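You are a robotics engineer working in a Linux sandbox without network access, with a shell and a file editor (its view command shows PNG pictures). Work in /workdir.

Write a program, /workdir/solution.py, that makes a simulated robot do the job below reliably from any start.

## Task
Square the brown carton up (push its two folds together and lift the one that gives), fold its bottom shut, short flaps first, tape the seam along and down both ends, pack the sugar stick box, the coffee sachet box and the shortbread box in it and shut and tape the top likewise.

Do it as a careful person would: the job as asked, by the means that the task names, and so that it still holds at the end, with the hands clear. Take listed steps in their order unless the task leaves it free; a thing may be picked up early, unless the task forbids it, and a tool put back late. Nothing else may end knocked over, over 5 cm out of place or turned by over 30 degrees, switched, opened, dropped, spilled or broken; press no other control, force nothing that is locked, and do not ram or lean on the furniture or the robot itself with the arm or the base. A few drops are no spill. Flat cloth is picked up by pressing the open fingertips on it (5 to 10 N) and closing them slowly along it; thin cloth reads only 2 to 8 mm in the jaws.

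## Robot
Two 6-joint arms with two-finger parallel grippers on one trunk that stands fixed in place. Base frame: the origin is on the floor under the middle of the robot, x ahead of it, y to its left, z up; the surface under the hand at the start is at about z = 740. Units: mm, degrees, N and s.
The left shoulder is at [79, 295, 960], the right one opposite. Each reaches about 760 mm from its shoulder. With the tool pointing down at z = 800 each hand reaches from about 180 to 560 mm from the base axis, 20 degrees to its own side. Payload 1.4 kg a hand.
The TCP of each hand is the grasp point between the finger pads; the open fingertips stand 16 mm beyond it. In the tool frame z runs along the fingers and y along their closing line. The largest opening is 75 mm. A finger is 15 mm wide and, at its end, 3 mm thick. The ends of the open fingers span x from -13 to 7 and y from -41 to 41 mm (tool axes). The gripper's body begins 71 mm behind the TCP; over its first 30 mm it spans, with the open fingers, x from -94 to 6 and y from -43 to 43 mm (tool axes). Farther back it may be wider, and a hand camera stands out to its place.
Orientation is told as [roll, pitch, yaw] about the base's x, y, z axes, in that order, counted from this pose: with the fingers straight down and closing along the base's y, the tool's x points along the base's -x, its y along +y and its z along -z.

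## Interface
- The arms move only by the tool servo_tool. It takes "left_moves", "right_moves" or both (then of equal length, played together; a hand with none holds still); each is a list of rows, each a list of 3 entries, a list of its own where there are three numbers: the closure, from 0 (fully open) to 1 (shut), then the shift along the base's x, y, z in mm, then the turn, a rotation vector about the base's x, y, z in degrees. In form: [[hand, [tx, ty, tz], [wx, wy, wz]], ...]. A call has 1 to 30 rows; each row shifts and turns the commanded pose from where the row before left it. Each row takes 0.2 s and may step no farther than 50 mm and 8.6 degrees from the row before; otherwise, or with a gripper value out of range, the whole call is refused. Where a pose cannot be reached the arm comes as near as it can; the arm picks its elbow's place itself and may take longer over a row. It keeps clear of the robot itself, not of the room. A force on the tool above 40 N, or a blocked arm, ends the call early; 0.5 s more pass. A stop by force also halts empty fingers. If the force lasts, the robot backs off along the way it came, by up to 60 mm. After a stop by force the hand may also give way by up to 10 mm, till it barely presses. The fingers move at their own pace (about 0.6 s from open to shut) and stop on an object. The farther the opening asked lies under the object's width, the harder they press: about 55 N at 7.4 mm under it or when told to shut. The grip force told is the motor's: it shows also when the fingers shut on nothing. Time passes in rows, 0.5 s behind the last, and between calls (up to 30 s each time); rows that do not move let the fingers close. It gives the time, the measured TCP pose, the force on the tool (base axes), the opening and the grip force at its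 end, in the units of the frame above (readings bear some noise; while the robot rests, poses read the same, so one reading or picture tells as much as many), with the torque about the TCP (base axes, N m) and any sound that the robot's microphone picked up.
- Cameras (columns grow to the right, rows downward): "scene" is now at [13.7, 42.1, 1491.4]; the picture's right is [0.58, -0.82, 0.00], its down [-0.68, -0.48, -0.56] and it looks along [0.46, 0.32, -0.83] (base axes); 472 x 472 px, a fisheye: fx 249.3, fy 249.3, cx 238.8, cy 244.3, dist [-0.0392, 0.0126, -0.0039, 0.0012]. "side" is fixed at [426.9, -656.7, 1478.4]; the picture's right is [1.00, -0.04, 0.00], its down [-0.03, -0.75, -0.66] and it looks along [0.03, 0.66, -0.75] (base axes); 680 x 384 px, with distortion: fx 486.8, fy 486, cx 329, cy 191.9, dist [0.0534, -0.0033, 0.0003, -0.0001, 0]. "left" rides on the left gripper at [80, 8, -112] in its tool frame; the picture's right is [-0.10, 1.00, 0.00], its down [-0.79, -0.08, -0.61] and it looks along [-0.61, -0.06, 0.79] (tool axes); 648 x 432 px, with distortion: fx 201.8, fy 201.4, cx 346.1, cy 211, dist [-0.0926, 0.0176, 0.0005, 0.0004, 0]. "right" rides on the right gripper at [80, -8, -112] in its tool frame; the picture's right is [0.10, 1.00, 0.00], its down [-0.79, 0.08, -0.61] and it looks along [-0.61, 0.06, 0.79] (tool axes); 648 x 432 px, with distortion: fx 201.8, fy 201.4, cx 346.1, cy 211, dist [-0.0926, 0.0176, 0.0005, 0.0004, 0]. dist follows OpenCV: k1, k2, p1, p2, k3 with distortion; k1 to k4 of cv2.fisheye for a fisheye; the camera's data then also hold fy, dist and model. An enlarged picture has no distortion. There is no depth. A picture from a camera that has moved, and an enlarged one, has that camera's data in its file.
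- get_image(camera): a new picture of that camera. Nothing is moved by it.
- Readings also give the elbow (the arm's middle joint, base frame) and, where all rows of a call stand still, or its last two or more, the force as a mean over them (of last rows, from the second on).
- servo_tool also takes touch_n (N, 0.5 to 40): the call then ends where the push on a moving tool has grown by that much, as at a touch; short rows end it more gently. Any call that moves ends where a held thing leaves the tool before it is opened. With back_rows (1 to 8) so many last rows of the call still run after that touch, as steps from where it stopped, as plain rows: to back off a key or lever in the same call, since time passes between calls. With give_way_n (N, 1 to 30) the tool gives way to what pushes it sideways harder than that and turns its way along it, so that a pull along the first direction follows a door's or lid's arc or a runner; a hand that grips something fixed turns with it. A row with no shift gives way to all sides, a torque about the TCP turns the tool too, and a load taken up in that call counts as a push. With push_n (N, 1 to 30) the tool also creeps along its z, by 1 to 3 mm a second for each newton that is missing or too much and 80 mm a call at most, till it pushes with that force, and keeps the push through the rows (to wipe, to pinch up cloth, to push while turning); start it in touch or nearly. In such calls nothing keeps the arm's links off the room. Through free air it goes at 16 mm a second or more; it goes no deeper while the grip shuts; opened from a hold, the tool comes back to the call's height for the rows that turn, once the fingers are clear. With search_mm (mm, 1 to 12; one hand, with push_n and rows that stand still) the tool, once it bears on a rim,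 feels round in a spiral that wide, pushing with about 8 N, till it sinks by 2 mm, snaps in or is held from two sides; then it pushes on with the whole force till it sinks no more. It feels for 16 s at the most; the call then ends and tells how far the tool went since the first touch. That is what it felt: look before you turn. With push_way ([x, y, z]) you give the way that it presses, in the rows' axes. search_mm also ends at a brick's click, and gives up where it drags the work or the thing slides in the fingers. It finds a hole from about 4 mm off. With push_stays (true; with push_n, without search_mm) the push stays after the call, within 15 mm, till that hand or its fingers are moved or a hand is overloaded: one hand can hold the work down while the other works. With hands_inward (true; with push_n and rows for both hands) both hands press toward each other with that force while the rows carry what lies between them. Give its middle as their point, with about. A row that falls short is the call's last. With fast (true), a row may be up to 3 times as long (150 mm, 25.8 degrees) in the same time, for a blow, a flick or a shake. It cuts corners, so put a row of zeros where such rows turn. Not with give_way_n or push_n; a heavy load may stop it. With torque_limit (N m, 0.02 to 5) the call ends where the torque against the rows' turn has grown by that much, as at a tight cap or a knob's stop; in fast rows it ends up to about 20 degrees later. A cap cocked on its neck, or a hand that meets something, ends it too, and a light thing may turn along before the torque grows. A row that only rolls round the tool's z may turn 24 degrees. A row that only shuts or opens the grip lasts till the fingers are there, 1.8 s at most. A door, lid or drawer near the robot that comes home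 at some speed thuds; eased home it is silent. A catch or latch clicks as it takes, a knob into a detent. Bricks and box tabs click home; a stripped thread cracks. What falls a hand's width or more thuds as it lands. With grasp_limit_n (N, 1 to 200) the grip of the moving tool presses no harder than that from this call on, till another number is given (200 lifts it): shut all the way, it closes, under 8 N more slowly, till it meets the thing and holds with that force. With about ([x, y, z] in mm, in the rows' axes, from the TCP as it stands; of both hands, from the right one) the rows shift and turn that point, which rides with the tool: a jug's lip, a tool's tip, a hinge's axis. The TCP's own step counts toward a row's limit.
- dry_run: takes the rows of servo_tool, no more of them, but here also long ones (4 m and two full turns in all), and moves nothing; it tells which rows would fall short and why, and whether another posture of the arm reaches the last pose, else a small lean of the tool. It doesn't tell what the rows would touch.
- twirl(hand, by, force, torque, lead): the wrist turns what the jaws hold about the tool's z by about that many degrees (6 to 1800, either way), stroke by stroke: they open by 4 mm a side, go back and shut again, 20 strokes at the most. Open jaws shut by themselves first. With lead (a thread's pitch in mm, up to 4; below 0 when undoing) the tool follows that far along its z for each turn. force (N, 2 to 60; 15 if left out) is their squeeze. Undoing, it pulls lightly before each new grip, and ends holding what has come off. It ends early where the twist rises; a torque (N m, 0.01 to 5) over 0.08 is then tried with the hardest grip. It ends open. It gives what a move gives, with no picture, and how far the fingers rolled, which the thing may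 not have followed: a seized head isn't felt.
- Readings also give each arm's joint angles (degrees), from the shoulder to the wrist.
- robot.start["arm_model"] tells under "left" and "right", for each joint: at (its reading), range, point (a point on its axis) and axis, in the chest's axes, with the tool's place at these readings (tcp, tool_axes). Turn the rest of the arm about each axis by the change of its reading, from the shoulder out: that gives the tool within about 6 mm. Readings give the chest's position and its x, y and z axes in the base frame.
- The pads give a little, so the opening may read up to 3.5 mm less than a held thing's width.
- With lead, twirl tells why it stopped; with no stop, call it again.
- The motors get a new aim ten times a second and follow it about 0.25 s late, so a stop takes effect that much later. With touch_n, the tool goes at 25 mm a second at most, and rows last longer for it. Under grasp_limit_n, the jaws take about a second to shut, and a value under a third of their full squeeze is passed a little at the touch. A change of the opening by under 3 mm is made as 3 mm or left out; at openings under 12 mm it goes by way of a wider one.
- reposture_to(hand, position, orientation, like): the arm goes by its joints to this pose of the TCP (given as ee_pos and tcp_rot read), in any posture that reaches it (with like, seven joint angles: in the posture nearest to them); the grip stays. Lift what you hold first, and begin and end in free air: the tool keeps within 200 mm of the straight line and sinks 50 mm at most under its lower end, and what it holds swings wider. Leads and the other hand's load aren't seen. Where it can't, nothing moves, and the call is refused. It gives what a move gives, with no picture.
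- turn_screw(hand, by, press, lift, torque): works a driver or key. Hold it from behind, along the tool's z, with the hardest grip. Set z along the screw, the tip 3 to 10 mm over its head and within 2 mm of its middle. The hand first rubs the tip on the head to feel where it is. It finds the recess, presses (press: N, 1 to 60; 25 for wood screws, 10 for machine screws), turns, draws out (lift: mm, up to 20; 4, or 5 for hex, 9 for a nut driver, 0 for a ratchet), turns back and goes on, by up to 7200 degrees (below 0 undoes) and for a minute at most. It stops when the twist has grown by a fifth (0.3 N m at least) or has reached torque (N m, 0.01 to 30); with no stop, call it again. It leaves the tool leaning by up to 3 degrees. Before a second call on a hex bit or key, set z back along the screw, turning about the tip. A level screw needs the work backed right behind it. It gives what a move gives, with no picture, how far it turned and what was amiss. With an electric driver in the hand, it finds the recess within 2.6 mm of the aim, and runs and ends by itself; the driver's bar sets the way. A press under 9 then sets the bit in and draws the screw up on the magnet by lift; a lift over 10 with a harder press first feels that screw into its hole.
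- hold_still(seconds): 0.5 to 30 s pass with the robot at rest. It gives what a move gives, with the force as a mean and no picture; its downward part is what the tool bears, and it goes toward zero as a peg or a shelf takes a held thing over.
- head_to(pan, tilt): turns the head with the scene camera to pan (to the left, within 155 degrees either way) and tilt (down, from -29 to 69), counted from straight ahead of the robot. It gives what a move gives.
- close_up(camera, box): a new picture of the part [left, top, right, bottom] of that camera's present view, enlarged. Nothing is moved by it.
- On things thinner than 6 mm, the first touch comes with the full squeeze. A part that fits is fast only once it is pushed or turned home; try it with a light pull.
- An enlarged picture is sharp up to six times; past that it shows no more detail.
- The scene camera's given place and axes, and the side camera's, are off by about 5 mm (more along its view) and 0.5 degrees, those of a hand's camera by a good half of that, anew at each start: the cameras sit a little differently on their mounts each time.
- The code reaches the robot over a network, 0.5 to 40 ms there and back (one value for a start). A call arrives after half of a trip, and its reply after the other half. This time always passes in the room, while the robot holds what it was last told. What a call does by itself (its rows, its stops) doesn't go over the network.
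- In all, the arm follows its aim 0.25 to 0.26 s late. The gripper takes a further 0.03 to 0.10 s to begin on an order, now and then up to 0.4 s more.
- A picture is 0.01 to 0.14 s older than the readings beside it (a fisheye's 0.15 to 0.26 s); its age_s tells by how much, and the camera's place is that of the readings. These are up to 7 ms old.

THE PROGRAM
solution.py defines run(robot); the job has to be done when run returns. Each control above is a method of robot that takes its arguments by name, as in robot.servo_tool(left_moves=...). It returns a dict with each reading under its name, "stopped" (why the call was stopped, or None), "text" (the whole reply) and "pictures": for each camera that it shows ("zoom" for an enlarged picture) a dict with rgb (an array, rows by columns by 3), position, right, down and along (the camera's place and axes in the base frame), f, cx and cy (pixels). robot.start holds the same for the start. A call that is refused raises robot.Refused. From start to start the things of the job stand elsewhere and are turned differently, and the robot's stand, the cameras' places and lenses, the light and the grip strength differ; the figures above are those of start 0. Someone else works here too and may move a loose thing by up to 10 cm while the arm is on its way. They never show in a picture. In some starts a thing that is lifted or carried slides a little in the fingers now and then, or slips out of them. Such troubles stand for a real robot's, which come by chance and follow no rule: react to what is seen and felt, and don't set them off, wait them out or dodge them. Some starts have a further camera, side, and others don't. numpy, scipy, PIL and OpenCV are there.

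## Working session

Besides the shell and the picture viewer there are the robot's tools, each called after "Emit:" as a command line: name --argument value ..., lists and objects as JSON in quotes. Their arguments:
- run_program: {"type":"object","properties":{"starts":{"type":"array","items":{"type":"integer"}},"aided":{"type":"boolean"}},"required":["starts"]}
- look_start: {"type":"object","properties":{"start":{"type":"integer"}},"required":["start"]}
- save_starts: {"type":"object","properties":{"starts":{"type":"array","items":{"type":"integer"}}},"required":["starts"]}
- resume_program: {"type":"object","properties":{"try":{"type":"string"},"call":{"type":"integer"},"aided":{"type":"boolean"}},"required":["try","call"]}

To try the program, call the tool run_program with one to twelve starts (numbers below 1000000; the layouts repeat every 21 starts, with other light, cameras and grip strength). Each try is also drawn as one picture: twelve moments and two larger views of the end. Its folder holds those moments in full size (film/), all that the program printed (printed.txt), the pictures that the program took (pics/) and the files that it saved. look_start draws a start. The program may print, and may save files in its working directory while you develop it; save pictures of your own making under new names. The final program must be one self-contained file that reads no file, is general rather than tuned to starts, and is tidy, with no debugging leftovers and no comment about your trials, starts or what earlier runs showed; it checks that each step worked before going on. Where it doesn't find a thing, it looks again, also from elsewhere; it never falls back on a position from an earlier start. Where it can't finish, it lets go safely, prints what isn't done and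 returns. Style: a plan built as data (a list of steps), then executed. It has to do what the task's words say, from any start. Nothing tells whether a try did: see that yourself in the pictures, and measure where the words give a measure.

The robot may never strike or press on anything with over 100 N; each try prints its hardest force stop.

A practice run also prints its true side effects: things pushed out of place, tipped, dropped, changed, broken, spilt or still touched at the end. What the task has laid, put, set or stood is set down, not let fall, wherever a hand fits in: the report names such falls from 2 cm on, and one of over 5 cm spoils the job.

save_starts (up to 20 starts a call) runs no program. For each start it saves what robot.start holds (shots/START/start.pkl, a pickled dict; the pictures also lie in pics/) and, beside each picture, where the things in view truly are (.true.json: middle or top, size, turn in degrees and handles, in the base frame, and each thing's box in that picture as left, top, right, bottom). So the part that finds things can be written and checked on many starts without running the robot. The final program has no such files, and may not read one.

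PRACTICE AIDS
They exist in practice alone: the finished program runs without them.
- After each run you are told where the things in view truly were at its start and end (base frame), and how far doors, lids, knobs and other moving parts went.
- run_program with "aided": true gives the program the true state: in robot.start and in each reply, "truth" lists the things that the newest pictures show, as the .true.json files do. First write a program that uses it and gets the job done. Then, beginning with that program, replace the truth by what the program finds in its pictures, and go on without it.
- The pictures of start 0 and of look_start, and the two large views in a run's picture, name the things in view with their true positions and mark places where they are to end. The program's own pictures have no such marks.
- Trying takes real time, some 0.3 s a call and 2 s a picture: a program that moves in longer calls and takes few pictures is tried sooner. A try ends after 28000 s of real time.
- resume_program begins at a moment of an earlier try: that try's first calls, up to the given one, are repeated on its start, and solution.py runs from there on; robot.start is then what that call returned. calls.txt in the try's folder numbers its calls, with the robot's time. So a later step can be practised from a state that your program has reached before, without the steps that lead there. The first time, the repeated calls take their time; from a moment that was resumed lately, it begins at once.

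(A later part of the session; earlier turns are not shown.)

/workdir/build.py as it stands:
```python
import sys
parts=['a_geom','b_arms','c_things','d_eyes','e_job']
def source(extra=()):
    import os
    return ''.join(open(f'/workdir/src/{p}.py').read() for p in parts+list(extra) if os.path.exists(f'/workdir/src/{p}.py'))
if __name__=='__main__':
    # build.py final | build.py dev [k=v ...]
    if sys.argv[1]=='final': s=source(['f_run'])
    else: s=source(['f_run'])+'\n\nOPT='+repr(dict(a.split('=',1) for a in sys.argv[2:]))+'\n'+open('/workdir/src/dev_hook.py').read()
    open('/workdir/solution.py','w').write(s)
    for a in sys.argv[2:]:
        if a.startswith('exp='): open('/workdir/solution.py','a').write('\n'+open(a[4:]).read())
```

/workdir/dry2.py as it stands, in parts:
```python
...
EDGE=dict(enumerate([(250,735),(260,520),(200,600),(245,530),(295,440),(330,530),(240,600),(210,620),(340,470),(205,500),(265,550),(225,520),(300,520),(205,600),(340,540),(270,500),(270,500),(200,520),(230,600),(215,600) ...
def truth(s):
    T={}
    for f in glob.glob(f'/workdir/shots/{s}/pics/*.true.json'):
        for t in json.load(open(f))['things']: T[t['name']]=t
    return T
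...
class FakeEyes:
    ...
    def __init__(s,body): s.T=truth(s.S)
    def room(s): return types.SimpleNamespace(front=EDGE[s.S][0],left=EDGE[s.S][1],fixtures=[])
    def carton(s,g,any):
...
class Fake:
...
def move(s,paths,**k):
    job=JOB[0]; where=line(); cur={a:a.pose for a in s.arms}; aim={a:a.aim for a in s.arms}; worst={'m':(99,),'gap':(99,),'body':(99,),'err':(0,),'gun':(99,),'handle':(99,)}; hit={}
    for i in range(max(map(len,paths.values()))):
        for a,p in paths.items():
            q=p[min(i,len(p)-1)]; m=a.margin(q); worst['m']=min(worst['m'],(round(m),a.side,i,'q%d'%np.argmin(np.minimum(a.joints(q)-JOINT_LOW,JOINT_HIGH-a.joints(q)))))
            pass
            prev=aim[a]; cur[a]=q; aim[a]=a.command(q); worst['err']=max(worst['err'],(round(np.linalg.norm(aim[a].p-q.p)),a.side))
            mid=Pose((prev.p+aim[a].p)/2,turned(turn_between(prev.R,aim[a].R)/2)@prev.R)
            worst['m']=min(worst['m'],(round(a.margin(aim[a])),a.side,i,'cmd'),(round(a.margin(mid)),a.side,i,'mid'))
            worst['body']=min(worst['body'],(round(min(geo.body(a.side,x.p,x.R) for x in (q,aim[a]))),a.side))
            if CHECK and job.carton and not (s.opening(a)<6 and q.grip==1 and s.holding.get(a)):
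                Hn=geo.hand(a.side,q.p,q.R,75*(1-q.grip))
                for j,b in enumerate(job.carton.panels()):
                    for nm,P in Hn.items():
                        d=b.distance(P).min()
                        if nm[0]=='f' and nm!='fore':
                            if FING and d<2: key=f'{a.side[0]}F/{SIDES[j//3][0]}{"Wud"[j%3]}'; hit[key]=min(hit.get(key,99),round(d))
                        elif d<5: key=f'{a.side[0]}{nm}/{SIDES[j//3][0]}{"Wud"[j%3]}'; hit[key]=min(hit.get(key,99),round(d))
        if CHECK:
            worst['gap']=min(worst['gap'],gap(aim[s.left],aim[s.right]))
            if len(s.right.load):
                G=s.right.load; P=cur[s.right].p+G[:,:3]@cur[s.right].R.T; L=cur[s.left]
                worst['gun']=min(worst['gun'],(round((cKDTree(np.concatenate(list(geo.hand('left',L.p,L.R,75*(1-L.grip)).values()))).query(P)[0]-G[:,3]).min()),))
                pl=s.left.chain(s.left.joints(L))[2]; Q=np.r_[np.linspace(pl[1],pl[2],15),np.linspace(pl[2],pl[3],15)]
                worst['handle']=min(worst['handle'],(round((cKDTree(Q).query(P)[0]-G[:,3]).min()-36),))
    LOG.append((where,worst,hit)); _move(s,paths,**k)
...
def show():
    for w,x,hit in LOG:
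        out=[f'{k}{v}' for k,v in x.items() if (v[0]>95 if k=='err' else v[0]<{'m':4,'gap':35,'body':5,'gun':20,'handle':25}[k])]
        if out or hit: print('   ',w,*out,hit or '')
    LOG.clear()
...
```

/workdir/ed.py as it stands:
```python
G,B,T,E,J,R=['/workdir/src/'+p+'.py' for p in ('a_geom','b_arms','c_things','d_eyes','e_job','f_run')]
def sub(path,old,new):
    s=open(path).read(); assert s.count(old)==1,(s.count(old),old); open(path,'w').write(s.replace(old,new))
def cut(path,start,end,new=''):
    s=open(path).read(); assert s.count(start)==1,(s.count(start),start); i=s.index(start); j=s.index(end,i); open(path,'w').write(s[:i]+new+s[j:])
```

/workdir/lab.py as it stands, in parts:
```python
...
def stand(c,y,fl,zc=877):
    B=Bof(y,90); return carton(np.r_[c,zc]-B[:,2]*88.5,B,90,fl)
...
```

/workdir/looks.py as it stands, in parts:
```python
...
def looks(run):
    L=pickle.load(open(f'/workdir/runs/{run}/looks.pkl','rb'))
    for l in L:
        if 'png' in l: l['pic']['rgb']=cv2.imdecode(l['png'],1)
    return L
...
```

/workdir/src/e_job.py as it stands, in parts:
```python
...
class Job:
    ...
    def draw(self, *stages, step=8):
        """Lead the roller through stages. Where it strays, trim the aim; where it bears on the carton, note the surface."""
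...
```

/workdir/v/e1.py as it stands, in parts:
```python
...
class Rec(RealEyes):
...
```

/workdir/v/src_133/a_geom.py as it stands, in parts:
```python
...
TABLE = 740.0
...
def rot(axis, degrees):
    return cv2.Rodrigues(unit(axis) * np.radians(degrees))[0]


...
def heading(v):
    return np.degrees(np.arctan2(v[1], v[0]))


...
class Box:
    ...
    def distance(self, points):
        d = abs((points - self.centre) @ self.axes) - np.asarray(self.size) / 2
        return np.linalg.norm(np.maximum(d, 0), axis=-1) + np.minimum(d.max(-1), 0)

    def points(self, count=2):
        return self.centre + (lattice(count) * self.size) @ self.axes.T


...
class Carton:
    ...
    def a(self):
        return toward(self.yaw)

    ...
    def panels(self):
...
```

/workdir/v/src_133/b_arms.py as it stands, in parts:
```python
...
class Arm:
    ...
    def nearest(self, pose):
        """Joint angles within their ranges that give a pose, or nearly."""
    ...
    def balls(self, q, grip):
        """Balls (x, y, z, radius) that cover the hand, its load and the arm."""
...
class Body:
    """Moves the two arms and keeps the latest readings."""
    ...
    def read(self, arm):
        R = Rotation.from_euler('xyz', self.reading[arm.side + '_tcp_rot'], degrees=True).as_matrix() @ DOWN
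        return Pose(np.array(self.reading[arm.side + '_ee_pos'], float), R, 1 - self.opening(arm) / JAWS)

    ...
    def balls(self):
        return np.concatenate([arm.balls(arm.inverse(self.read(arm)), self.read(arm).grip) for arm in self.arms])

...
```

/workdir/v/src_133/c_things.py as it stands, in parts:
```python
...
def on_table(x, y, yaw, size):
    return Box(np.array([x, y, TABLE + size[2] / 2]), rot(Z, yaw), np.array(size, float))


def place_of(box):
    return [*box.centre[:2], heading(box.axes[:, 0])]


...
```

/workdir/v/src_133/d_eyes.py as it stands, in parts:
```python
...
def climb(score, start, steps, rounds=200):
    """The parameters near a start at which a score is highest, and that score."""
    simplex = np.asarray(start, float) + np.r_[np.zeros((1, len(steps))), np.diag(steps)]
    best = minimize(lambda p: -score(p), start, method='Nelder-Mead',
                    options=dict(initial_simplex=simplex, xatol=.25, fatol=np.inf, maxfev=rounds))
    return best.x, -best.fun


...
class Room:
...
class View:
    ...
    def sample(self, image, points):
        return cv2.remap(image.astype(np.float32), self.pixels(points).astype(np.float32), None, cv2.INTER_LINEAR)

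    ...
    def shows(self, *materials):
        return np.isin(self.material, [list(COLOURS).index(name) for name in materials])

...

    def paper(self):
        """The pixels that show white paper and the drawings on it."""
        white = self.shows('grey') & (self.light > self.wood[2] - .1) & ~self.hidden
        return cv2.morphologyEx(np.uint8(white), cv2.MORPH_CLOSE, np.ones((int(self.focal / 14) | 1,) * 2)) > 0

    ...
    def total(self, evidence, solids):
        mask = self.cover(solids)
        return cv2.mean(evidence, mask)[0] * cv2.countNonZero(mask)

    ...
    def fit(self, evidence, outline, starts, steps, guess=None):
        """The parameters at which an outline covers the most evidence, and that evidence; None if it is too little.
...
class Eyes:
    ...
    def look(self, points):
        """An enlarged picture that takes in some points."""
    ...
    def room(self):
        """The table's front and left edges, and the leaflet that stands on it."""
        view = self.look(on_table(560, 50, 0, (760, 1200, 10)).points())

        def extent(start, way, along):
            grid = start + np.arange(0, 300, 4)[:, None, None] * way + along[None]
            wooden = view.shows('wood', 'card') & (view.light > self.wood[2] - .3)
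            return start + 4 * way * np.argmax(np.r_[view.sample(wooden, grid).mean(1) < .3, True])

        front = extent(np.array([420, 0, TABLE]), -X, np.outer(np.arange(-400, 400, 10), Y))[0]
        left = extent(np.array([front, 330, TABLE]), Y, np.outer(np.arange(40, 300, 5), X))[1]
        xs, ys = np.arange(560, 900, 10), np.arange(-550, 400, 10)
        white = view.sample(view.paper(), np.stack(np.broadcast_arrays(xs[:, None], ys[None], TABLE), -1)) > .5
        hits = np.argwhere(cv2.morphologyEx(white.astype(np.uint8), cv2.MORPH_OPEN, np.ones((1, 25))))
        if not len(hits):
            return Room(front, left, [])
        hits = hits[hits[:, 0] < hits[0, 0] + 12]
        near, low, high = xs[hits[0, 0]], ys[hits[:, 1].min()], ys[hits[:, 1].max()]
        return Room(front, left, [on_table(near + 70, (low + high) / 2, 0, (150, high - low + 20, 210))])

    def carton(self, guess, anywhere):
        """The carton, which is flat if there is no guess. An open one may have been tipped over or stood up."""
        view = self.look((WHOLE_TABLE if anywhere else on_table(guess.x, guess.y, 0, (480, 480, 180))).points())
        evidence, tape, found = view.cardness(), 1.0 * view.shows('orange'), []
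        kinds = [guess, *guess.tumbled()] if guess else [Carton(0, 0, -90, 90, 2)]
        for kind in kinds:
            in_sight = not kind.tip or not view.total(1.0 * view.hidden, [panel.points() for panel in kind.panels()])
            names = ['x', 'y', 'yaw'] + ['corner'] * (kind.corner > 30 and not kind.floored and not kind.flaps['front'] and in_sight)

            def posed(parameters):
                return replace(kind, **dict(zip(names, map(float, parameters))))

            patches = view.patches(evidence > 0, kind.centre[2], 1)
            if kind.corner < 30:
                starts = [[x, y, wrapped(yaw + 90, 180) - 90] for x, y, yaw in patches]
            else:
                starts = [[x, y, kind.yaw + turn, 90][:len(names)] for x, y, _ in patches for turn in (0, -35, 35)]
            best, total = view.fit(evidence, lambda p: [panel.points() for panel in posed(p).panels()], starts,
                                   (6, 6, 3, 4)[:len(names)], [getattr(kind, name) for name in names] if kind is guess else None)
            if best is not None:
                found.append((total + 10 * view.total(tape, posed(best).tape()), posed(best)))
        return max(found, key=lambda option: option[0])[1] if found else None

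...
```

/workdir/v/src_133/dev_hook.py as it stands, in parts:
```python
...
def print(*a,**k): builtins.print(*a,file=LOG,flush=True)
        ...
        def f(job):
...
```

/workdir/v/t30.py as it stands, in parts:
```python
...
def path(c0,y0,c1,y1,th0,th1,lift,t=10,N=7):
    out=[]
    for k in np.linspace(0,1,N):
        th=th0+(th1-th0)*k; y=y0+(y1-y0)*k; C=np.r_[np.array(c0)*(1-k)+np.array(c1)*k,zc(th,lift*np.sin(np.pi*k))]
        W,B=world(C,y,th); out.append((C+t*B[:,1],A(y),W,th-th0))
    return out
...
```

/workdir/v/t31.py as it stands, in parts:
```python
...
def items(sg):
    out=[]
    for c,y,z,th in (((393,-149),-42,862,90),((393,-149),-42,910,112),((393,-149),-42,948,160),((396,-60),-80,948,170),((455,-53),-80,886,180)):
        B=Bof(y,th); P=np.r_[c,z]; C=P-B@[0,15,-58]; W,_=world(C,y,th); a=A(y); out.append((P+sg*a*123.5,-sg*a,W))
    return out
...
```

View /workdir/v/a.png

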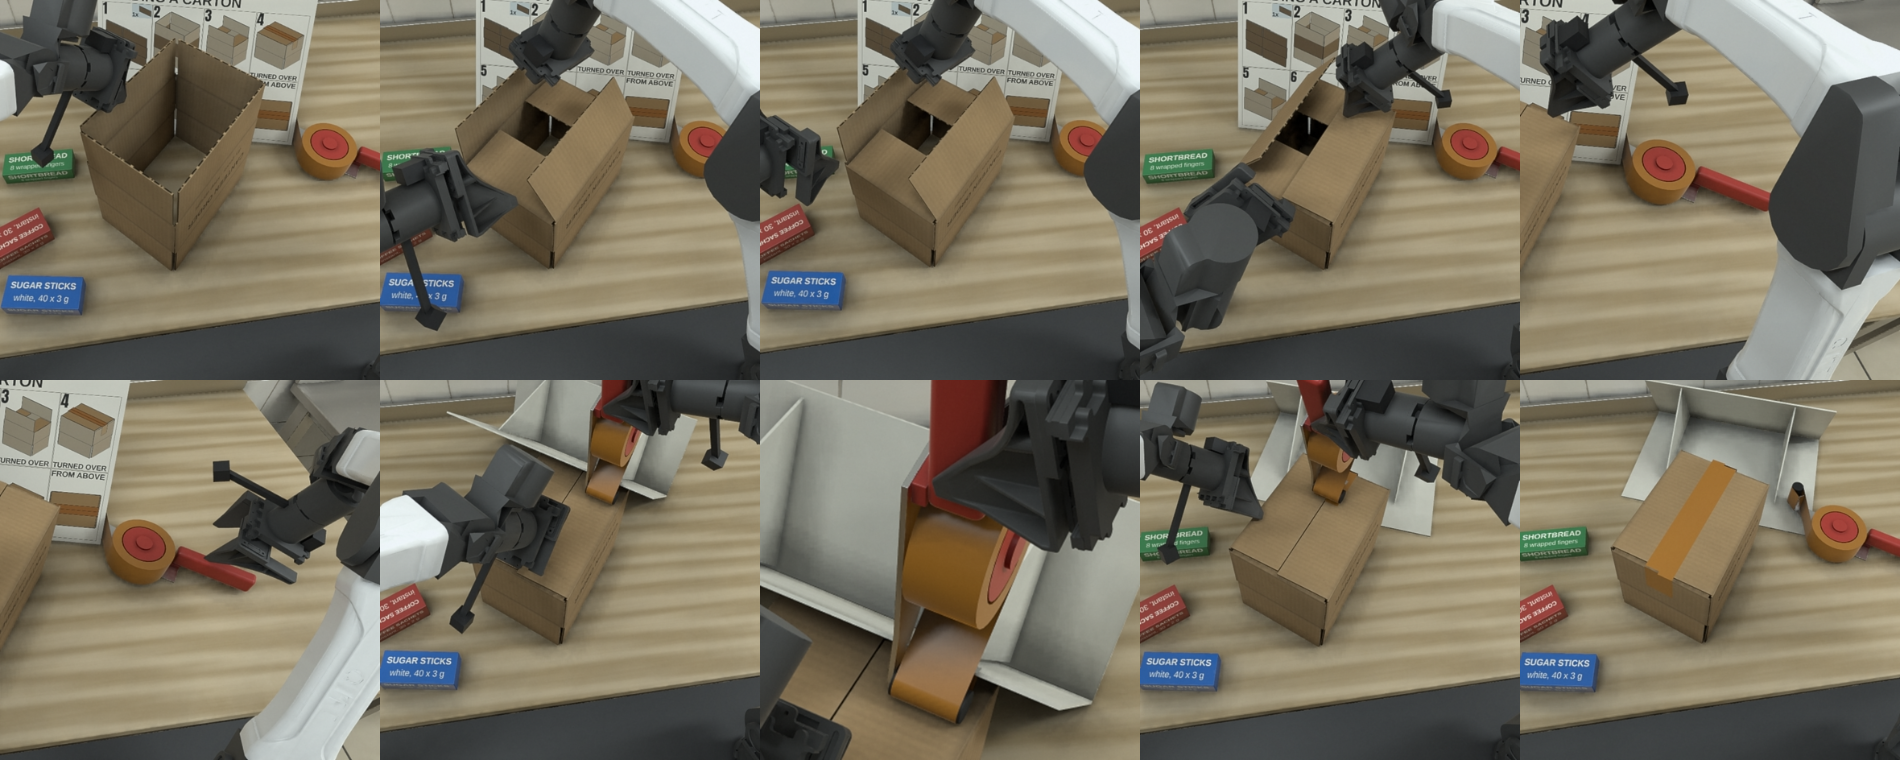

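```bash
cd /workdir; cat > /tmp/e2.py <<'EOF'
import sys; sys.path.insert(0,'/workdir')
from ed import *
sub(T, """def place_of(box):""", """def easel(x, y, yaw, depth=0):
    \"\"\"The instruction sheet, which leans back from the middle of its lower edge, with some depth of its stand.\"\"\"
    axes, size = rot(Z, yaw) @ rot(Y, -60), np.array([297, 420, depth])
    return Box(np.array([x, y, TABLE]) + axes @ (size * [.5, 0, -.5]), axes, size)


def place_of(box):""")
cut(E, """        xs, ys = np.arange(560, 900, 10)""", """    def carton(self, guess, anywhere):""", """        view = self.look(on_table(front + 520, -130, 0, (420, 900, 260)).points())
        evidence = np.select([view.paper(), view.shows('wood', 'card')], [1.0, -1], 0)
        starts = [(x, y, 0) for x in np.arange(front + 280, front + 700, 30) for y in range(-450, 300, 50)]
        start = max(starts, key=lambda p: view.total(evidence, [easel(*p).points()]))
        sheet, _ = view.fit(evidence, lambda p: [easel(*p).points()], [start], (10, 10, 4))
        return Room(front, left, [] if sheet is None else [easel(*sheet, 170)])

""")
sub(E, """and the leaflet that stands on it""", """and the instruction sheet that stands on it""")
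EOF
python3 /tmp/e2.py; sed -n '/def room/,/def carton/p' src/d_eyes.py; cat v/e1.py | head -50; ls -d runs/1[0-3][0-9]_* | wc -l
```

```text
    def room(self):
        """The table's front and left edges, and the instruction sheet that stands on it."""
        view = self.look(on_table(560, 50, 0, (760, 1200, 10)).points())

        def extent(start, way, along):
            grid = start + np.arange(0, 300, 4)[:, None, None] * way + along[None]
            wooden = view.shows('wood', 'card') & (view.light > self.wood[2] - .3)
            return start + 4 * way * np.argmax(np.r_[view.sample(wooden, grid).mean(1) < .3, True])

        front = extent(np.array([420, 0, TABLE]), -X, np.outer(np.arange(-400, 400, 10), Y))[0]
        left = extent(np.array([front, 330, TABLE]), Y, np.outer(np.arange(40, 300, 5), X))[1]
        view = self.look(on_table(front + 520, -130, 0, (420, 900, 260)).points())
        evidence = np.select([view.paper(), view.shows('wood', 'card')], [1.0, -1], 0)
        starts = [(x, y, 0) for x in np.arange(front + 280, front + 700, 30) for y in range(-450, 300, 50)]
        start = max(starts, key=lambda p: view.total(evidence, [easel(*p).points()]))
        sheet, _ = view.fit(evidence, lambda p: [easel(*p).points()], [start], (10, 10, 4))
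        return Room(front, left, [] if sheet is None else [easel(*sheet, 170)])

    def carton(self, guess, anywhere):
"""replay recorded looks through the real Eyes:  e1.py RUN n1 n2 ... (numbers or kinds)"""
import sys; sys.path.insert(0,'/workdir')
from vis import *
Body.measured,Body.opening=REAL
class Rec(RealEyes):
    def look(s,points):
        l=s.l=s.queue.pop(0); s.body.reading=l['reading']
        for a,x in zip(s.body.arms,l['load']): a.load=x
        s.v=View(l['pic'],s.mount,s.wood,s.body.balls()); s.views.append(s.v); return s.v
def evid(e): return np.dstack([np.clip(128+127*e,0,255)]*3).astype(np.uint8)
def replay(runs,show=(),ev=False,recal=False):
    L=withtruth(sum([looks(r) for r in runs],[])); b=Body(Fake()); e=Rec(b); e.views=[]; ims=[]; lab=[]; done=False
    for i,l in enumerate(L):
        k=l['kind']; lastc=unplain(l['result']) if k=='carton' and l.get('result') else locals().get('lastc'); e.queue=L[i:]; t0=time.time(); out=''; S=None; g=l['g']; E=None; b.reading=l['reading']
        if not recal or e.wood is None or k=='learn_wood': e.mount,e.wood=l['mount'],l['wood']
        if k=='learn_wood': e.learn_wood(); continue
        if k=='calibrate' and recal and not done: e.calibrate(); done=True; print('mount',e.mount[:3],e.mount[3:].round(2).tolist()); continue
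        if not (k in show or l['n'] in show): continue
        if k=='room': r=e.room(); out=f'{r.front} {r.left} {[(f.centre,f.size) for f in r.fixtures]}'; S=[f.points() for f in r.fixtures]
        elif k=='carton':
            c=e.carton(g,l['anywhere']); t=l['c']; S=[p.points() for p in c.panels()] if c else []; E=e.v.cardness()
            out=cstr(c)+' true '+cstr(t)
        elif k=='goods':
            G=e.goods(g,lastc,l['anywhere']) or {}; S=[x.points() for x in G.values()]; E=e.v.colouring('red','green','blue')
            out=' '.join(f"{n[:3]} {np.r_[x.centre[:2]-l['T'][n]['centre'][:2],wrapped(heading(x.axes[:,0])-l['T'][n]['yaw'],180)]}" for n,x in G.items())
        elif k=='gun':
            x=e.gun(g,l['anywhere']); t=l['truth'].get('red tape gun'); S=gun_outline(x.centre,x.axes) if x else []; E=e.v.colouring('orange','red')
            out='none' if x is None else f"{x.centre} "+(f"err {np.r_[x.centre[:2]-t['centre'][:2],wrapped(heading(x.axes[:,0])-t['yaw'])]}" if t else '')
        elif k=='roller':
            D.T=l['T']; P,G=true_gun(g[1]); r=e.roller(b.measured(b.right),*g); out=f'read-true {g[0]-P} '+('none' if r is None else f'err {r[0]-P} {turn_between(G,r[1])}')
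            S=gun_outline(r[0]-r[1]@GUN_ROLLER,r[1]) if r else []; E=e.v.colouring('orange','red')
        else: e.look(0); S=[]
        print(l['n'],k,out.replace('  ',' '),f'{time.time()-t0:.1f}s')
        ims.append(draw(l['pic']['rgb'],e.v,S)); lab.append(l['n'])
        if ev and E is not None: ims.append(evid(E)); lab.append('')
    return ims,lab
if __name__=='__main__':
    I=[];B=[]
    for r in sys.argv[1].split(','):
        r,_,n=r.partition(':'); print('==',r); ims,lab=replay(r.split('+'),[int(x) if x.isdigit() else x for x in sys.argv[2:]+n.split(':')],'ev' in sys.argv,'cal' in sys.argv); I+=ims; B+=lab
    if I: sheet(I,min(len(I),4 if len(I)<9 else 6),scale=.8 if len(I)<9 else .6,labels=B)
96
```

```bash
cd /workdir; python3 - <<'EOF'
import sys; sys.path.insert(0,'/workdir')
from ed import *
sub(E, """        view = self.look(on_table(front + 520, -130, 0, (420, 900, 260)).points())
""", "")
EOF
cat > v/r1.py <<'EOF'
from e1 import *
import glob,os
best={}
for r in sorted(glob.glob('/workdir/runs/1[0-9][0-9]_*'),key=lambda r:int(os.path.basename(r).split('_')[0])):
    if os.path.exists(r+'/looks.pkl') and 'room' in open(r+'/log.txt').read(): best[int(r.split('start')[-1])]=os.path.basename(r)
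ims=[];lab=[]
for s,r in sorted(best.items()):
    L=looks(r); l=[l for l in L if l['kind']=='room']
    if not l: continue
    l=l[0]; b=Body(Fake()); e=Rec(b); e.views=[]; e.queue=[l]; e.mount,e.wood=l['mount'],l['wood']; t0=time.time()
    R=e.room(); f=R.fixtures[0] if R.fixtures else None
    if f:
        p=f.centre-f.axes@(f.size*[.5,0,-.5]); yaw=heading(f.axes[:,1])-90
        print(s,R.front,R.left,p[:2],round(yaw),f'{time.time()-t0:.1f}')
    else: print(s,'none')
    ims.append(draw(l['pic']['rgb'],e.v,[easel(*p[:2],yaw).points()] if f else [])[20:190,230:470]); lab.append(s)
sheet(ims,6,scale=1.25,labels=lab)
EOF
cd v; python3 r1.py
```

```text
Traceback (most recent call last):
  File "/workdir/v/r1.py", line 5, in <module>
    if os.path.exists(r+'/looks.pkl') and 'room' in open(r+'/log.txt').read(): best[int(r.split('start')[-1])]=os.path.basename(r)
                                                    ~~~~^^^^^^^^^^^^^^
FileNotFoundError: [Errno 2] No such file or directory: '/workdir/runs/100_start1/log.txt'
```

View /workdir/v/a.png

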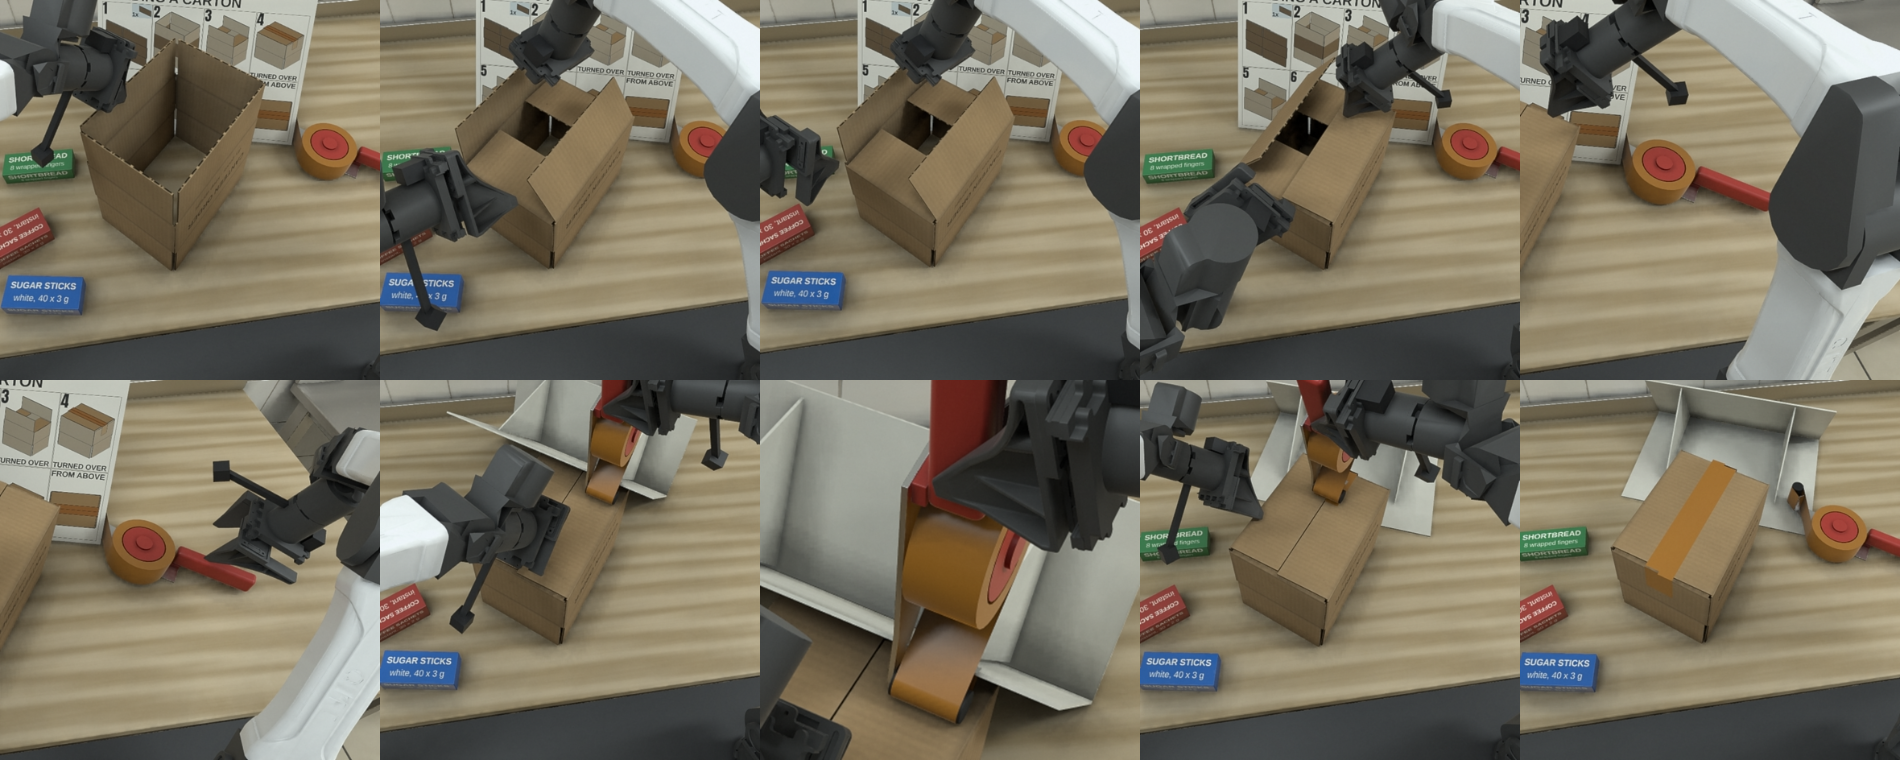

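```bash
cd /workdir/v; sed -i "s#if os.path.exists(r+'/looks.pkl') and#if os.path.exists(r+'/looks.pkl') and os.path.exists(r+'/log.txt') and#" r1.py; python3 r1.py
```

```text
0 240.0 602.0 [755.7 -92.3] 8 0.1
1 240.0 602.0 [ 746.3 -109.4] 3 0.1
2 192.0 598.0 [817.4 -22.9] 14 0.1
3 288.0 606.0 [ 803.3 -100.3] 1 0.1
4 244.0 450.0 [ 794.4 -252.3] -9 0.1
5 340.0 450.0 [ 865.2 -288.8] -4 0.2
6 240.0 606.0 [751.8   6.5] 11 0.1
7 244.0 598.0 [784.4 -58.5] 7 0.1
8 292.0 450.0 [ 816.2 -267.7] -8 0.1
9 240.0 450.0 [ 791.8 -151.3] -7 0.1
10 240.0 602.0 [ 713.2 -156.3] 1 0.1
11 240.0 502.0 [ 825.6 -124.4] 11 0.1
12 288.0 602.0 [798.9 -97.8] 0 0.1
13 188.0 546.0 [ 690.2 -153.5] 3 0.1
14 340.0 402.0 [ 892.9 -199.4] -5 0.1
15 292.0 502.0 [ 773.8 -130.8] 2 0.1
16 240.0 498.0 [673.  -93.2] 6 0.2
17 192.0 554.0 [ 695.9 -206. ] -8 0.1
18 240.0 502.0 [ 750.2 -177.9] 1 0.1
19 240.0 498.0 [ 802.9 -286.6] -8 0.1
20 292.0 454.0 [ 808.2 -197.4] -3 0.1
21 240.0 602.0 [764.3 -86.7] 3 0.1
23 192.0 598.0 [733.5 -29.7] 2 0.1
26 340.0 454.0 [ 861.5 -290.9] -3 0.1
27 232.0 606.0 [751.6   5.1] 11 0.1
35 340.0 402.0 [ 881.6 -205.4] 1 0.1
40 244.0 502.0 [ 737.3 -271.7] -8 0.1
```

View /workdir/v/a.png

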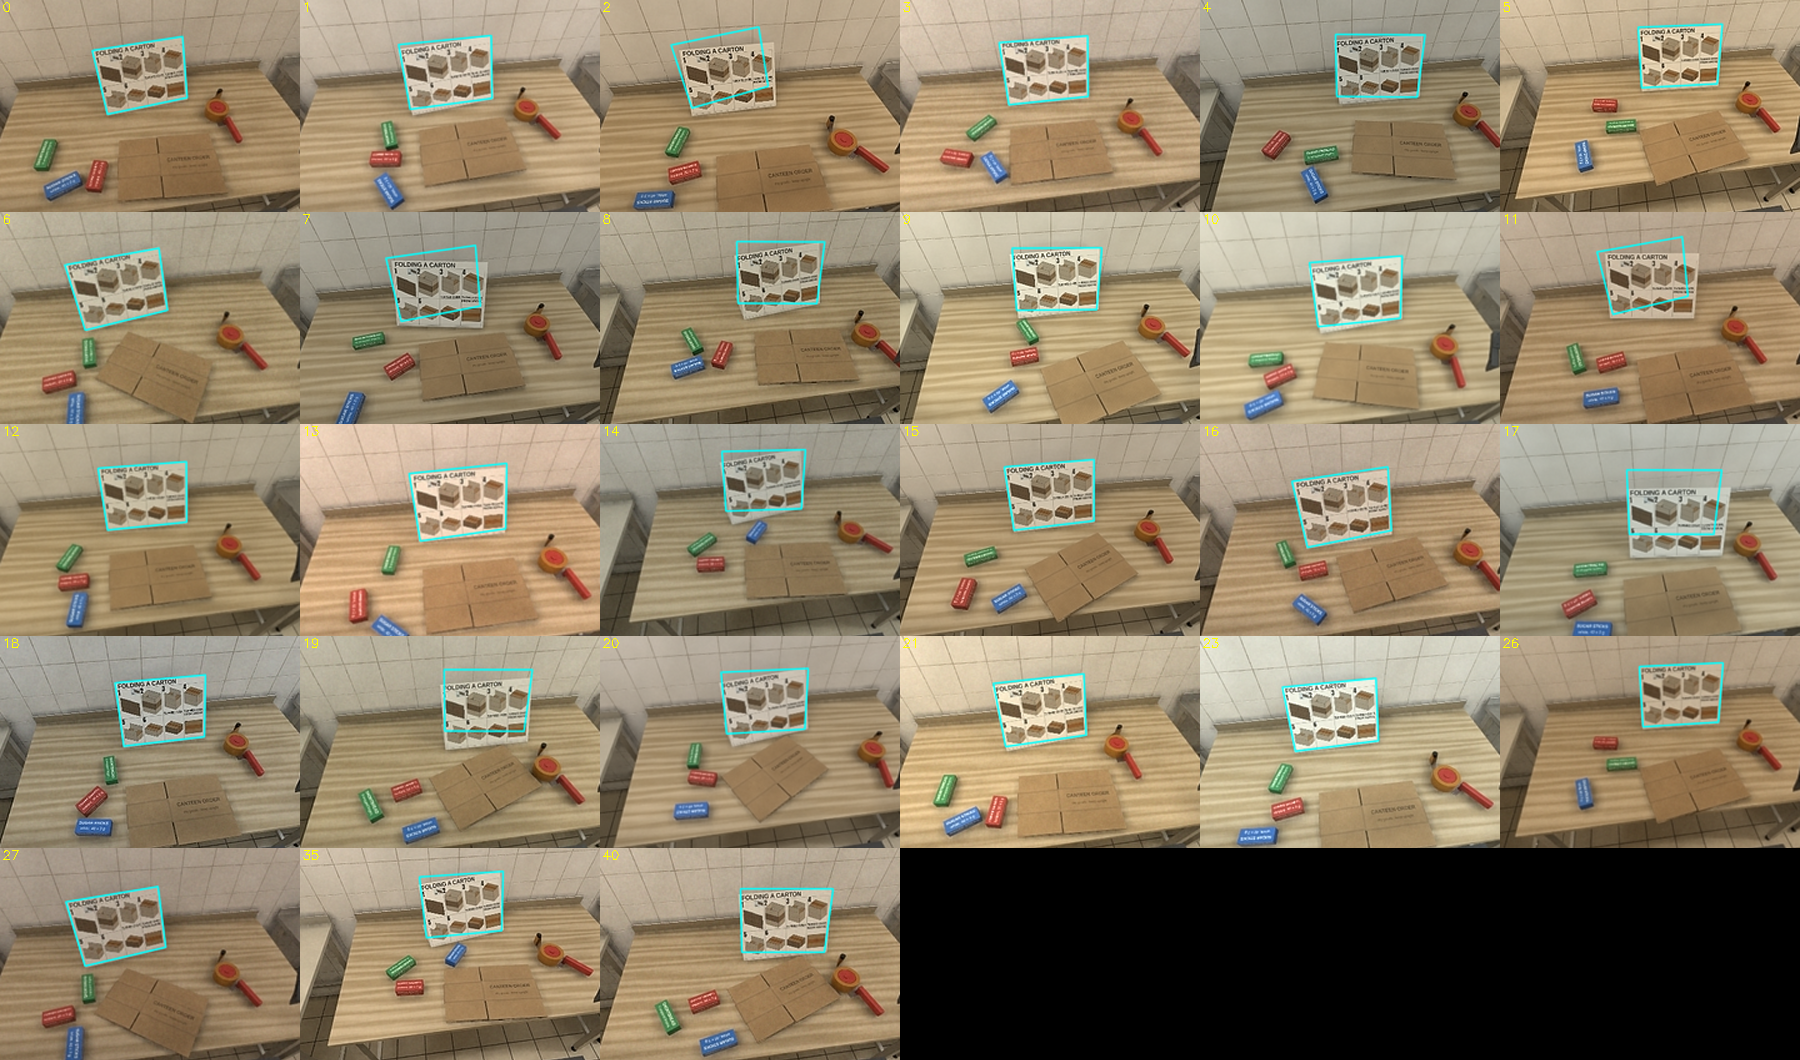

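```bash
cd /workdir; python3 - <<'EOF'
import sys; sys.path.insert(0,'/workdir')
from ed import *
cut(E, """        evidence = np.select([view.paper()""", """    def carton(self, guess, anywhere):""", """        white = cv2.GaussianBlur(np.float32(view.white()), (0, 0), 1)
        rim = np.array([(-1, k, 0) for k in np.linspace(-1, 1, 30)] + [(-k, side, 0) for k in np.linspace(0, 1, 10) for side in (-1, 1)])

        def contrast(place):
            sheet = easel(*place)
            inside, outside = view.sample(white, sheet.centre + (rim * (sheet.size / 2 + [[[-6]], [[14]]])) @ sheet.axes.T).mean(1)
            return inside - outside

        start = max(product(np.arange(front + 250, front + 700, 12), range(-450, 300, 25), (-14, -7, 0, 7, 14)), key=contrast)
        place, plainness = climb(contrast, start, (8, 12, 3))
        print('   sheet', place, plainness)
        return Room(front, left, [easel(*place, 170)] if plainness > .25 else [])

""")
sub(E, """    def paper(self):
        \"\"\"The pixels that show white paper and the drawings on it.\"\"\"
        white = self.shows('grey') & (self.light > self.wood[2] - .1) & ~self.hidden
        return cv2.morphologyEx(np.uint8(white),""", """    def white(self):
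        return self.shows('grey') & (self.light > self.wood[2] - .1) & ~self.hidden

    def paper(self):
        \"\"\"The pixels that show white paper and the drawings on it.\"\"\"
        return cv2.morphologyEx(np.uint8(self.white()),""")
EOF
cd v; python3 r1.py | paste - - | cut -c1-120
```

```text
   sheet [752.1 -92.7   7.2] 0.7851114273071289	0 240.0 602.0 [752.1 -92.7] 7 0.5
   sheet [ 730.7 -119.9    7.7] 0.7654235363006592	1 240.0 602.0 [ 730.7 -119.9] 8 0.5
   sheet [725.  -31.    1.6] 0.768363356590271	2 192.0 598.0 [725. -31.] 2 0.5
   sheet [800.9 -99.8   0.2] 0.7961022853851318	3 288.0 606.0 [800.9 -99.8] 0 0.5
   sheet [ 773.2 -264.4   -0.5] 0.7397016286849976	4 244.0 450.0 [ 773.2 -264.4] 0 0.5
   sheet [ 853.9 -289.6   -2.2] 0.704513430595398	5 340.0 450.0 [ 853.9 -289.6] -2 0.5
   sheet [749.7   1.8  11.6] 0.827155351638794	6 240.0 606.0 [749.7   1.8] 12 0.5
   sheet [701.6 -39.7  -9.9] 0.8065656423568726	7 244.0 598.0 [701.6 -39.7] -10 0.5
   sheet [ 763.3 -283.9    8.1] 0.7178741693496704	8 292.0 450.0 [ 763.3 -283.9] 8 0.5
   sheet [ 770.8 -162.9    1.8] 0.7323326468467712	9 240.0 450.0 [ 770.8 -162.9] 2 0.7
   sheet [ 694.7 -166.2    6.4] 0.7785125970840454	10 240.0 602.0 [ 694.7 -166.2] 6 0.5
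   sheet [ 735.8 -112.8   -8.5] 0.7909650206565857	11 240.0 502.0 [ 735.8 -112.8] -8 0.6
   sheet [795.2 -99.7   0.4] 0.8011071085929871	12 288.0 602.0 [795.2 -99.7] 0 0.5
   sheet [ 681.2 -148.2    0.9] 0.7497572302818298	13 188.0 546.0 [ 681.2 -148.2] 1 0.6
   sheet [ 850.6 -218.6   11.7] 0.7011455297470093	14 340.0 402.0 [ 850.6 -218.6] 12 0.5
   sheet [ 770.8 -132.     2.8] 0.7400423288345337	15 292.0 502.0 [ 770.8 -132. ] 3 0.5
   sheet [664.7 -90.6   3.7] 0.7514215111732483	16 240.0 498.0 [664.7 -90.6] 4 0.5
   sheet [ 561.2 -202.9   -6.1] 0.8258853554725647	17 192.0 554.0 [ 561.2 -202.9] -6 0.5
   sheet [ 749.1 -177.7    1.6] 0.7588981986045837	18 240.0 502.0 [ 749.1 -177.7] 2 0.5
   sheet [ 706.9 -277.7    0.2] 0.7595480680465698	19 240.0 498.0 [ 706.9 -277.7] 0 0.5
   sheet [ 768.5 -214.6   10.2] 0.7442441582679749	20 292.0 454.0 [ 768.5 -214.6] 10 0.5
   sheet [755.1 -93.6   6.8] 0.774574875831604	21 240.0 602.0 [755.1 -93.6] 7 0.6
   sheet [732.2 -29.1   1.7] 0.7867317199707031	23 192.0 598.0 [732.2 -29.1] 2 0.5
   sheet [ 856.2 -290.7   -2. ] 0.7369295358657837	26 340.0 454.0 [ 856.2 -290.7] -2 0.5
   sheet [746.7   1.9  12. ] 0.8185804486274719	27 232.0 606.0 [746.7   1.9] 12 0.5
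   sheet [ 853.2 -219.7   11.5] 0.6986071467399597	35 340.0 402.0 [ 853.2 -219.7] 11 0.5
   sheet [ 714.6 -278.6   -0.6] 0.7705998420715332	40 244.0 502.0 [ 714.6 -278.6] -1 0.5
```

```bash
cd /workdir; python3 - <<'EOF'
import sys; sys.path.insert(0,'/workdir')
from ed import *
sub(E,"""        print('   sheet', place, plainness)
""","")
s=open('dry2.py').read()
s=s.replace("def truth(s):","""SHEET=dict(enumerate([(752,-93,7),(731,-120,8),(725,-31,2),(801,-100,0),(773,-264,0),(854,-290,-2),(750,2,12),(702,-40,-10),(763,-284,8),(771,-163,2),(695,-166,6),(736,-113,-8),(795,-100,0),(681,-148,1),(851,-219,12),(771,-132,3),(665,-91,4),(561,-203,-6),(749,-178,2),(707,-278,0),(768,-215,10)]))
def truth(s):""")
s=s.replace("fixtures=[])","fixtures=[easel(*SHEET[s.S],170)])")
s=s.replace("'gun':(99,),'handle':(99,)}","'gun':(99,),'handle':(99,),'sheet':(99,)}")
s=s.replace("""            if CHECK and job.carton and not""","""            if job.room:
                B=a.balls(a.nearest(q),q.grip); worst['sheet']=min(worst['sheet'],(round((job.room.fixtures[0].distance(B[:,:3])-B[:,3]).min()),a.side))
                if job.carton: worst['sheet']=min(worst['sheet'],(round(min(job.room.fixtures[0].distance(b.points()).min() for b in job.carton.panels()))+30,'carton+30'))
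            if CHECK and job.carton and not""")
s=s.replace("'gun':20,'handle':25}","'gun':20,'handle':25,'sheet':25}")
open('dry2.py','w').write(s)
EOF
python3 dry2.py 99 17 16 2>&1 | cut -c1-200 | awk '{k=$0; sub(/^ *[a-z_]*:[0-9]*/,"",k); print}' | head -150
```

```text
   hand left 12 1 [0. 0. 0. 0. 0. 0.] [0.]
   hand right 11 1 [0. 0. 0. 0. 0. 0.] [0.]
    approach:1191<square_up:1552 sheet(1, 'carton+30') 
    approach:1191<square_up:1552 sheet(1, 'carton+30') 
    square_up:1556 sheet(1, 'carton+30') 
    square_up:1560 sheet(1, 'carton+30') 
    square_up:1565 sheet(1, 'carton+30') 
    square_up:1565 sheet(1, 'carton+30') 
    square_up:1565 err(105, 'right') sheet(1, 'carton+30') 
    square_up:1565 err(118, 'right') sheet(1, 'carton+30') 
    square_up:1565 err(118, 'right') sheet(1, 'carton+30') 
    raise_fold:1580<square_up:1589 err(96, 'right') sheet(1, 'carton+30') 
    raise_fold:1580<square_up:1593 sheet(1, 'carton+30') 
    square_up:1594 sheet(1, 'carton+30') 
    square_up:1595 sheet(1, 'carton+30') 
    park:1143<stand_up:1675 sheet(21, 'carton+30') 
    approach:1191<move_gun:1685 sheet(21, 'carton+30') 
    take_gun:1694<move_gun:1686 sheet(21, 'carton+30') 
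    take_gun:1695<move_gun:1686 sheet(21, 'carton+30') 
    move_gun:1687<lay_gun_ready:1720 sheet(-27, 'right') 
    leave_gun:1704<move_gun:1688 sheet(-27, 'right') 
    park:1143<move_gun:1689 sheet(21, 'carton+30') 
   bend 0 22 2.8 [0. 0. 0.] 0.0
   push 0 146 [0, 0, 0, 0, 0, 0, 0, 0, 0, 0, 0, 0, 0]
    approach:1191<take_handle:1661 sheet(21, 'carton+30') 
    take_flap:1248<take_handle:1662 sheet(21, 'carton+30') 
    shut_on_flap:1241<take_flap:1249 sheet(21, 'carton+30') 
    bring_to_fold:1746<fold_left_flap:1759 sheet(19, 'carton+30') 
    settle:1228<bring_to_fold:1747 sheet(19, 'carton+30') 
    bring_to_fold:1751<fold_left_flap:1759 sheet(19, 'carton+30') 
    bring_to_fold:1752<fold_left_flap:1759 sheet(19, 'carton+30') 
    take_flap:1248<bring_to_fold:1753 sheet(19, 'carton+30') 
    shut_on_flap:1241<take_flap:1249 sheet(19, 'carton+30') 
    bend:1256<fold_left_flap:1760 sheet(19, 'carton+30') 
    leave_flap:1253<fold_left_flap:1762 sheet(19, 'carton+30') 
    fold_left_flap:1763 sheet(19, 'carton+30') 
    push_flap:1276<fold_left_flap:1765 sheet(19, 'carton+30') 
    push_flap:1281<fold_left_flap:1765 sheet(19, 'carton+30') 
    push_flap:1281<fold_left_flap:1765 gap(33, 'rail', 'wrist') sheet(19, 'carton+30') 
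    push_flap:1281<fold_left_flap:1765 gap(24, 'rail', 'wrist') sheet(19, 'carton+30') 
    push_flap:1281<fold_left_flap:1765 gap(20, 'rail', 'wrist') sheet(19, 'carton+30') 
    push_flap:1281<fold_left_flap:1765 gap(29, 'rail', 'wrist') sheet(19, 'carton+30') 
    push_flap:1281<fold_left_flap:1765 sheet(19, 'carton+30') 
    push_flap:1281<fold_left_flap:1765 sheet(19, 'carton+30') 
    push_flap:1281<fold_left_flap:1765 sheet(19, 'carton+30') 
    push_flap:1281<fold_left_flap:1765 sheet(19, 'carton+30') 
    push_flap:1281<fold_left_flap:1765 sheet(19, 'carton+30') 
    push_flap:1281<fold_left_flap:1765 sheet(19, 'carton+30') 
    push_flap:1281<fold_left_flap:1765 sheet(19, 'carton+30') 
    push_flap:1281<fold_left_flap:1765 sheet(19, 'carton+30') 
    push_flap:1293<fold_left_flap:1765 sheet(19, 'carton+30') 
    fold_left_flap:1767 sheet(19, 'carton+30') 
   bend 22 10 2.8 [0. 0. 0.] 0.0
   push 10 98 [0, 0, 0, 0, 0, 0, 0, 0]
   bend 0 32 2.8 [0. 0. 0.] 0.0
   bend 32 66 2.8 [0. 0. 0.] 0.0
   bend 66 38 2.8 [0. 0. 0.] 0.0
    fold_right_flap:1777 sheet(19, 'carton+30') 
    take_flap:1248<fold_right_flap:1778 sheet(19, 'carton+30') 
    shut_on_flap:1241<take_flap:1249 sheet(19, 'carton+30') 
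    bend:1256<fold_right_flap:1780 sheet(19, 'carton+30') 
    leave_flap:1253<fold_right_flap:1781 sheet(19, 'carton+30') 
    fold_right_flap:1783 sheet(19, 'carton+30') 
    push_flap:1276<fold_right_flap:1785 sheet(19, 'carton+30') 
    push_flap:1281<fold_right_flap:1785 sheet(19, 'carton+30') 
    push_flap:1281<fold_right_flap:1785 sheet(19, 'carton+30') 
    push_flap:1281<fold_right_flap:1785 sheet(19, 'carton+30') 
    push_flap:1281<fold_right_flap:1785 sheet(19, 'carton+30') 
    push_flap:1281<fold_right_flap:1785 sheet(19, 'carton+30') 
    push_flap:1281<fold_right_flap:1785 sheet(19, 'carton+30') 
    push_flap:1281<fold_right_flap:1785 sheet(19, 'carton+30') 
    push_flap:1281<fold_right_flap:1785 sheet(19, 'carton+30') 
    push_flap:1293<fold_right_flap:1785 sheet(19, 'carton+30') 
    bend:1256<fold_right_flap:1787 sheet(19, 'carton+30') 
    fold_right_flap:1788 sheet(19, 'carton+30') 
    bend:1256<crease:1265 sheet(19, 'carton+30') 
    bend:1256<crease:1268 sheet(19, 'carton+30') 
    leave_flap:1253<crease:1269 sheet(19, 'carton+30') 
   push 36 90 [0, 0, 0, 0, 0]
   bend 0 66 2.8 [0. 0. 0.] 0.0
   bend 66 38 2.8 [0. 0. 0.] 0.0
    approach:1191<fold_long_flaps:1805 sheet(19, 'carton+30') 
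    take_flap:1248<fold_long_flaps:1806 sheet(19, 'carton+30') 
    shut_on_flap:1241<take_flap:1249 sheet(19, 'carton+30') 
    fold_long_flaps:1808 sheet(19, 'carton+30') 
    press_front_flap:1795<fold_long_flaps:1809 sheet(19, 'carton+30') 
    push_flap:1276<press_front_flap:1797 sheet(19, 'carton+30') 
    push_flap:1281<press_front_flap:1797 sheet(19, 'carton+30') 
    push_flap:1281<press_front_flap:1797 sheet(19, 'carton+30') 
    push_flap:1281<press_front_flap:1797 sheet(19, 'carton+30') 
    push_flap:1281<press_front_flap:1797 sheet(19, 'carton+30') 
    push_flap:1281<press_front_flap:1797 sheet(19, 'carton+30') 
    push_flap:1293<press_front_flap:1797 sheet(19, 'carton+30') 
    press_front_flap:1798<fold_long_flaps:1809 sheet(19, 'carton+30') 
    bend:1256<crease:1265 sheet(19, 'carton+30') 
    bend:1256<crease:1268 sheet(19, 'carton+30') 
    leave_flap:1253<crease:1269 sheet(19, 'carton+30') 
   push 36 90 [0, 0, 0, 0, 0]
   tips 1.9 2.8
    hold_flaps_shut:1818 sheet(19, 'carton+30') 
    push_flap:1276<hold_flaps_shut:1820 sheet(19, 'carton+30') 
    push_flap:1281<hold_flaps_shut:1820 sheet(19, 'carton+30') 
    push_flap:1281<hold_flaps_shut:1820 sheet(19, 'carton+30') 
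    push_flap:1281<hold_flaps_shut:1820 sheet(19, 'carton+30') 
    push_flap:1281<hold_flaps_shut:1820 sheet(19, 'carton+30') 
    push_flap:1281<hold_flaps_shut:1820 sheet(19, 'carton+30') 
    push_flap:1293<hold_flaps_shut:1820 sheet(19, 'carton+30') 
    fingertips:1823<hold_flaps_shut:1827 sheet(19, 'carton+30') 
    fingertips:1823<hold_flaps_shut:1827 sheet(19, 'carton+30') 
    fingertips:1823<hold_flaps_shut:1831 sheet(19, 'carton+30') 
    hold_flaps_shut:1832 sheet(19, 'carton+30') 
    approach:1191<lift_gun:1864 sheet(19, 'carton+30') 
    take_gun:1694<lift_gun:1865 sheet(19, 'carton+30') 
    take_gun:1695<lift_gun:1865 sheet(19, 'carton+30') 
    lift_gun:1866 sheet(-7, 'right') 
    lift_gun:1869 sheet(19, 'carton+30') 
    lift_gun:1870 sheet(19, 'carton+30') 
    lift_gun:1880 sheet(-32, 'right') 
    draw:1844<bring_roller:1857 sheet(-20, 'right') 
    draw:1844<bring_roller:1857 sheet(-15, 'right') 
    draw:1844<tape_seam:1890 sheet(-7, 'right') 
    draw:1844<tape_seam:1891 sheet(0, 'right') 
    draw:1844<tape_seam:1898 sheet(-13, 'right') 
    draw:1844<tape_seam:1898 sheet(0, 'right') 
    draw:1844<tape_seam:1898 sheet(10, 'right') 
    tape_seam:1899 sheet(19, 'carton+30') 
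    draw:1844<bring_roller:1857 sheet(19, 'carton+30') 
    draw:1844<tape_seam:1901 sheet(19, 'carton+30') 
    draw:1844<tape_seam:1902 sheet(19, 'carton+30') 
    draw:1844<tape_seam:1903 sheet(19, 'carton+30') 
    draw:1844<tape_seam:1904 sheet(19, 'carton+30') 
    tape_seam:1907 sheet(19, 'carton+30') 
    draw:1844<tape_seam:1911 sheet(19, 'carton+30') 
    draw:1844<tape_seam:1912 sheet(19, 'carton+30') 
    draw:1844<tape_seam:1913 sheet(19, 'carton+30') 
    draw:1844<bring_roller:1857 sheet(19, 'carton+30') 
    draw:1844<bring_roller:1857 sheet(19, 'carton+30') 
    draw:1844<tape_seam:1916 sheet(19, 'carton+30') 
    draw:1844<tape_seam:1917 sheet(19, 'carton+30') 
    draw:1844<tape_seam:1918 sheet(19, 'carton+30') 
    tape_seam:1919 sheet(19, 'carton+30') 
    draw:1844<tape_seam:1920 sheet(19, 'carton+30') 
    tape_seam:1921 sheet(19, 'carton+30') 
    park:1143<tape_seam:1922 sheet(19, 'carton+30') 
    rest_gun:1928 sheet(18, 'right') 
    rest_gun:1929 sheet(-26, 'right') 
    leave_gun:1704<rest_gun:1930 sheet(-26, 'right') 
    park:1143<rest_gun:1931 sheet(19, 'carton+30') 
    approach:1191<lay_down:1626 sheet(19, 'carton+30') 
    approach:1191<lay_down:1626 sheet(18, 'right') 
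```

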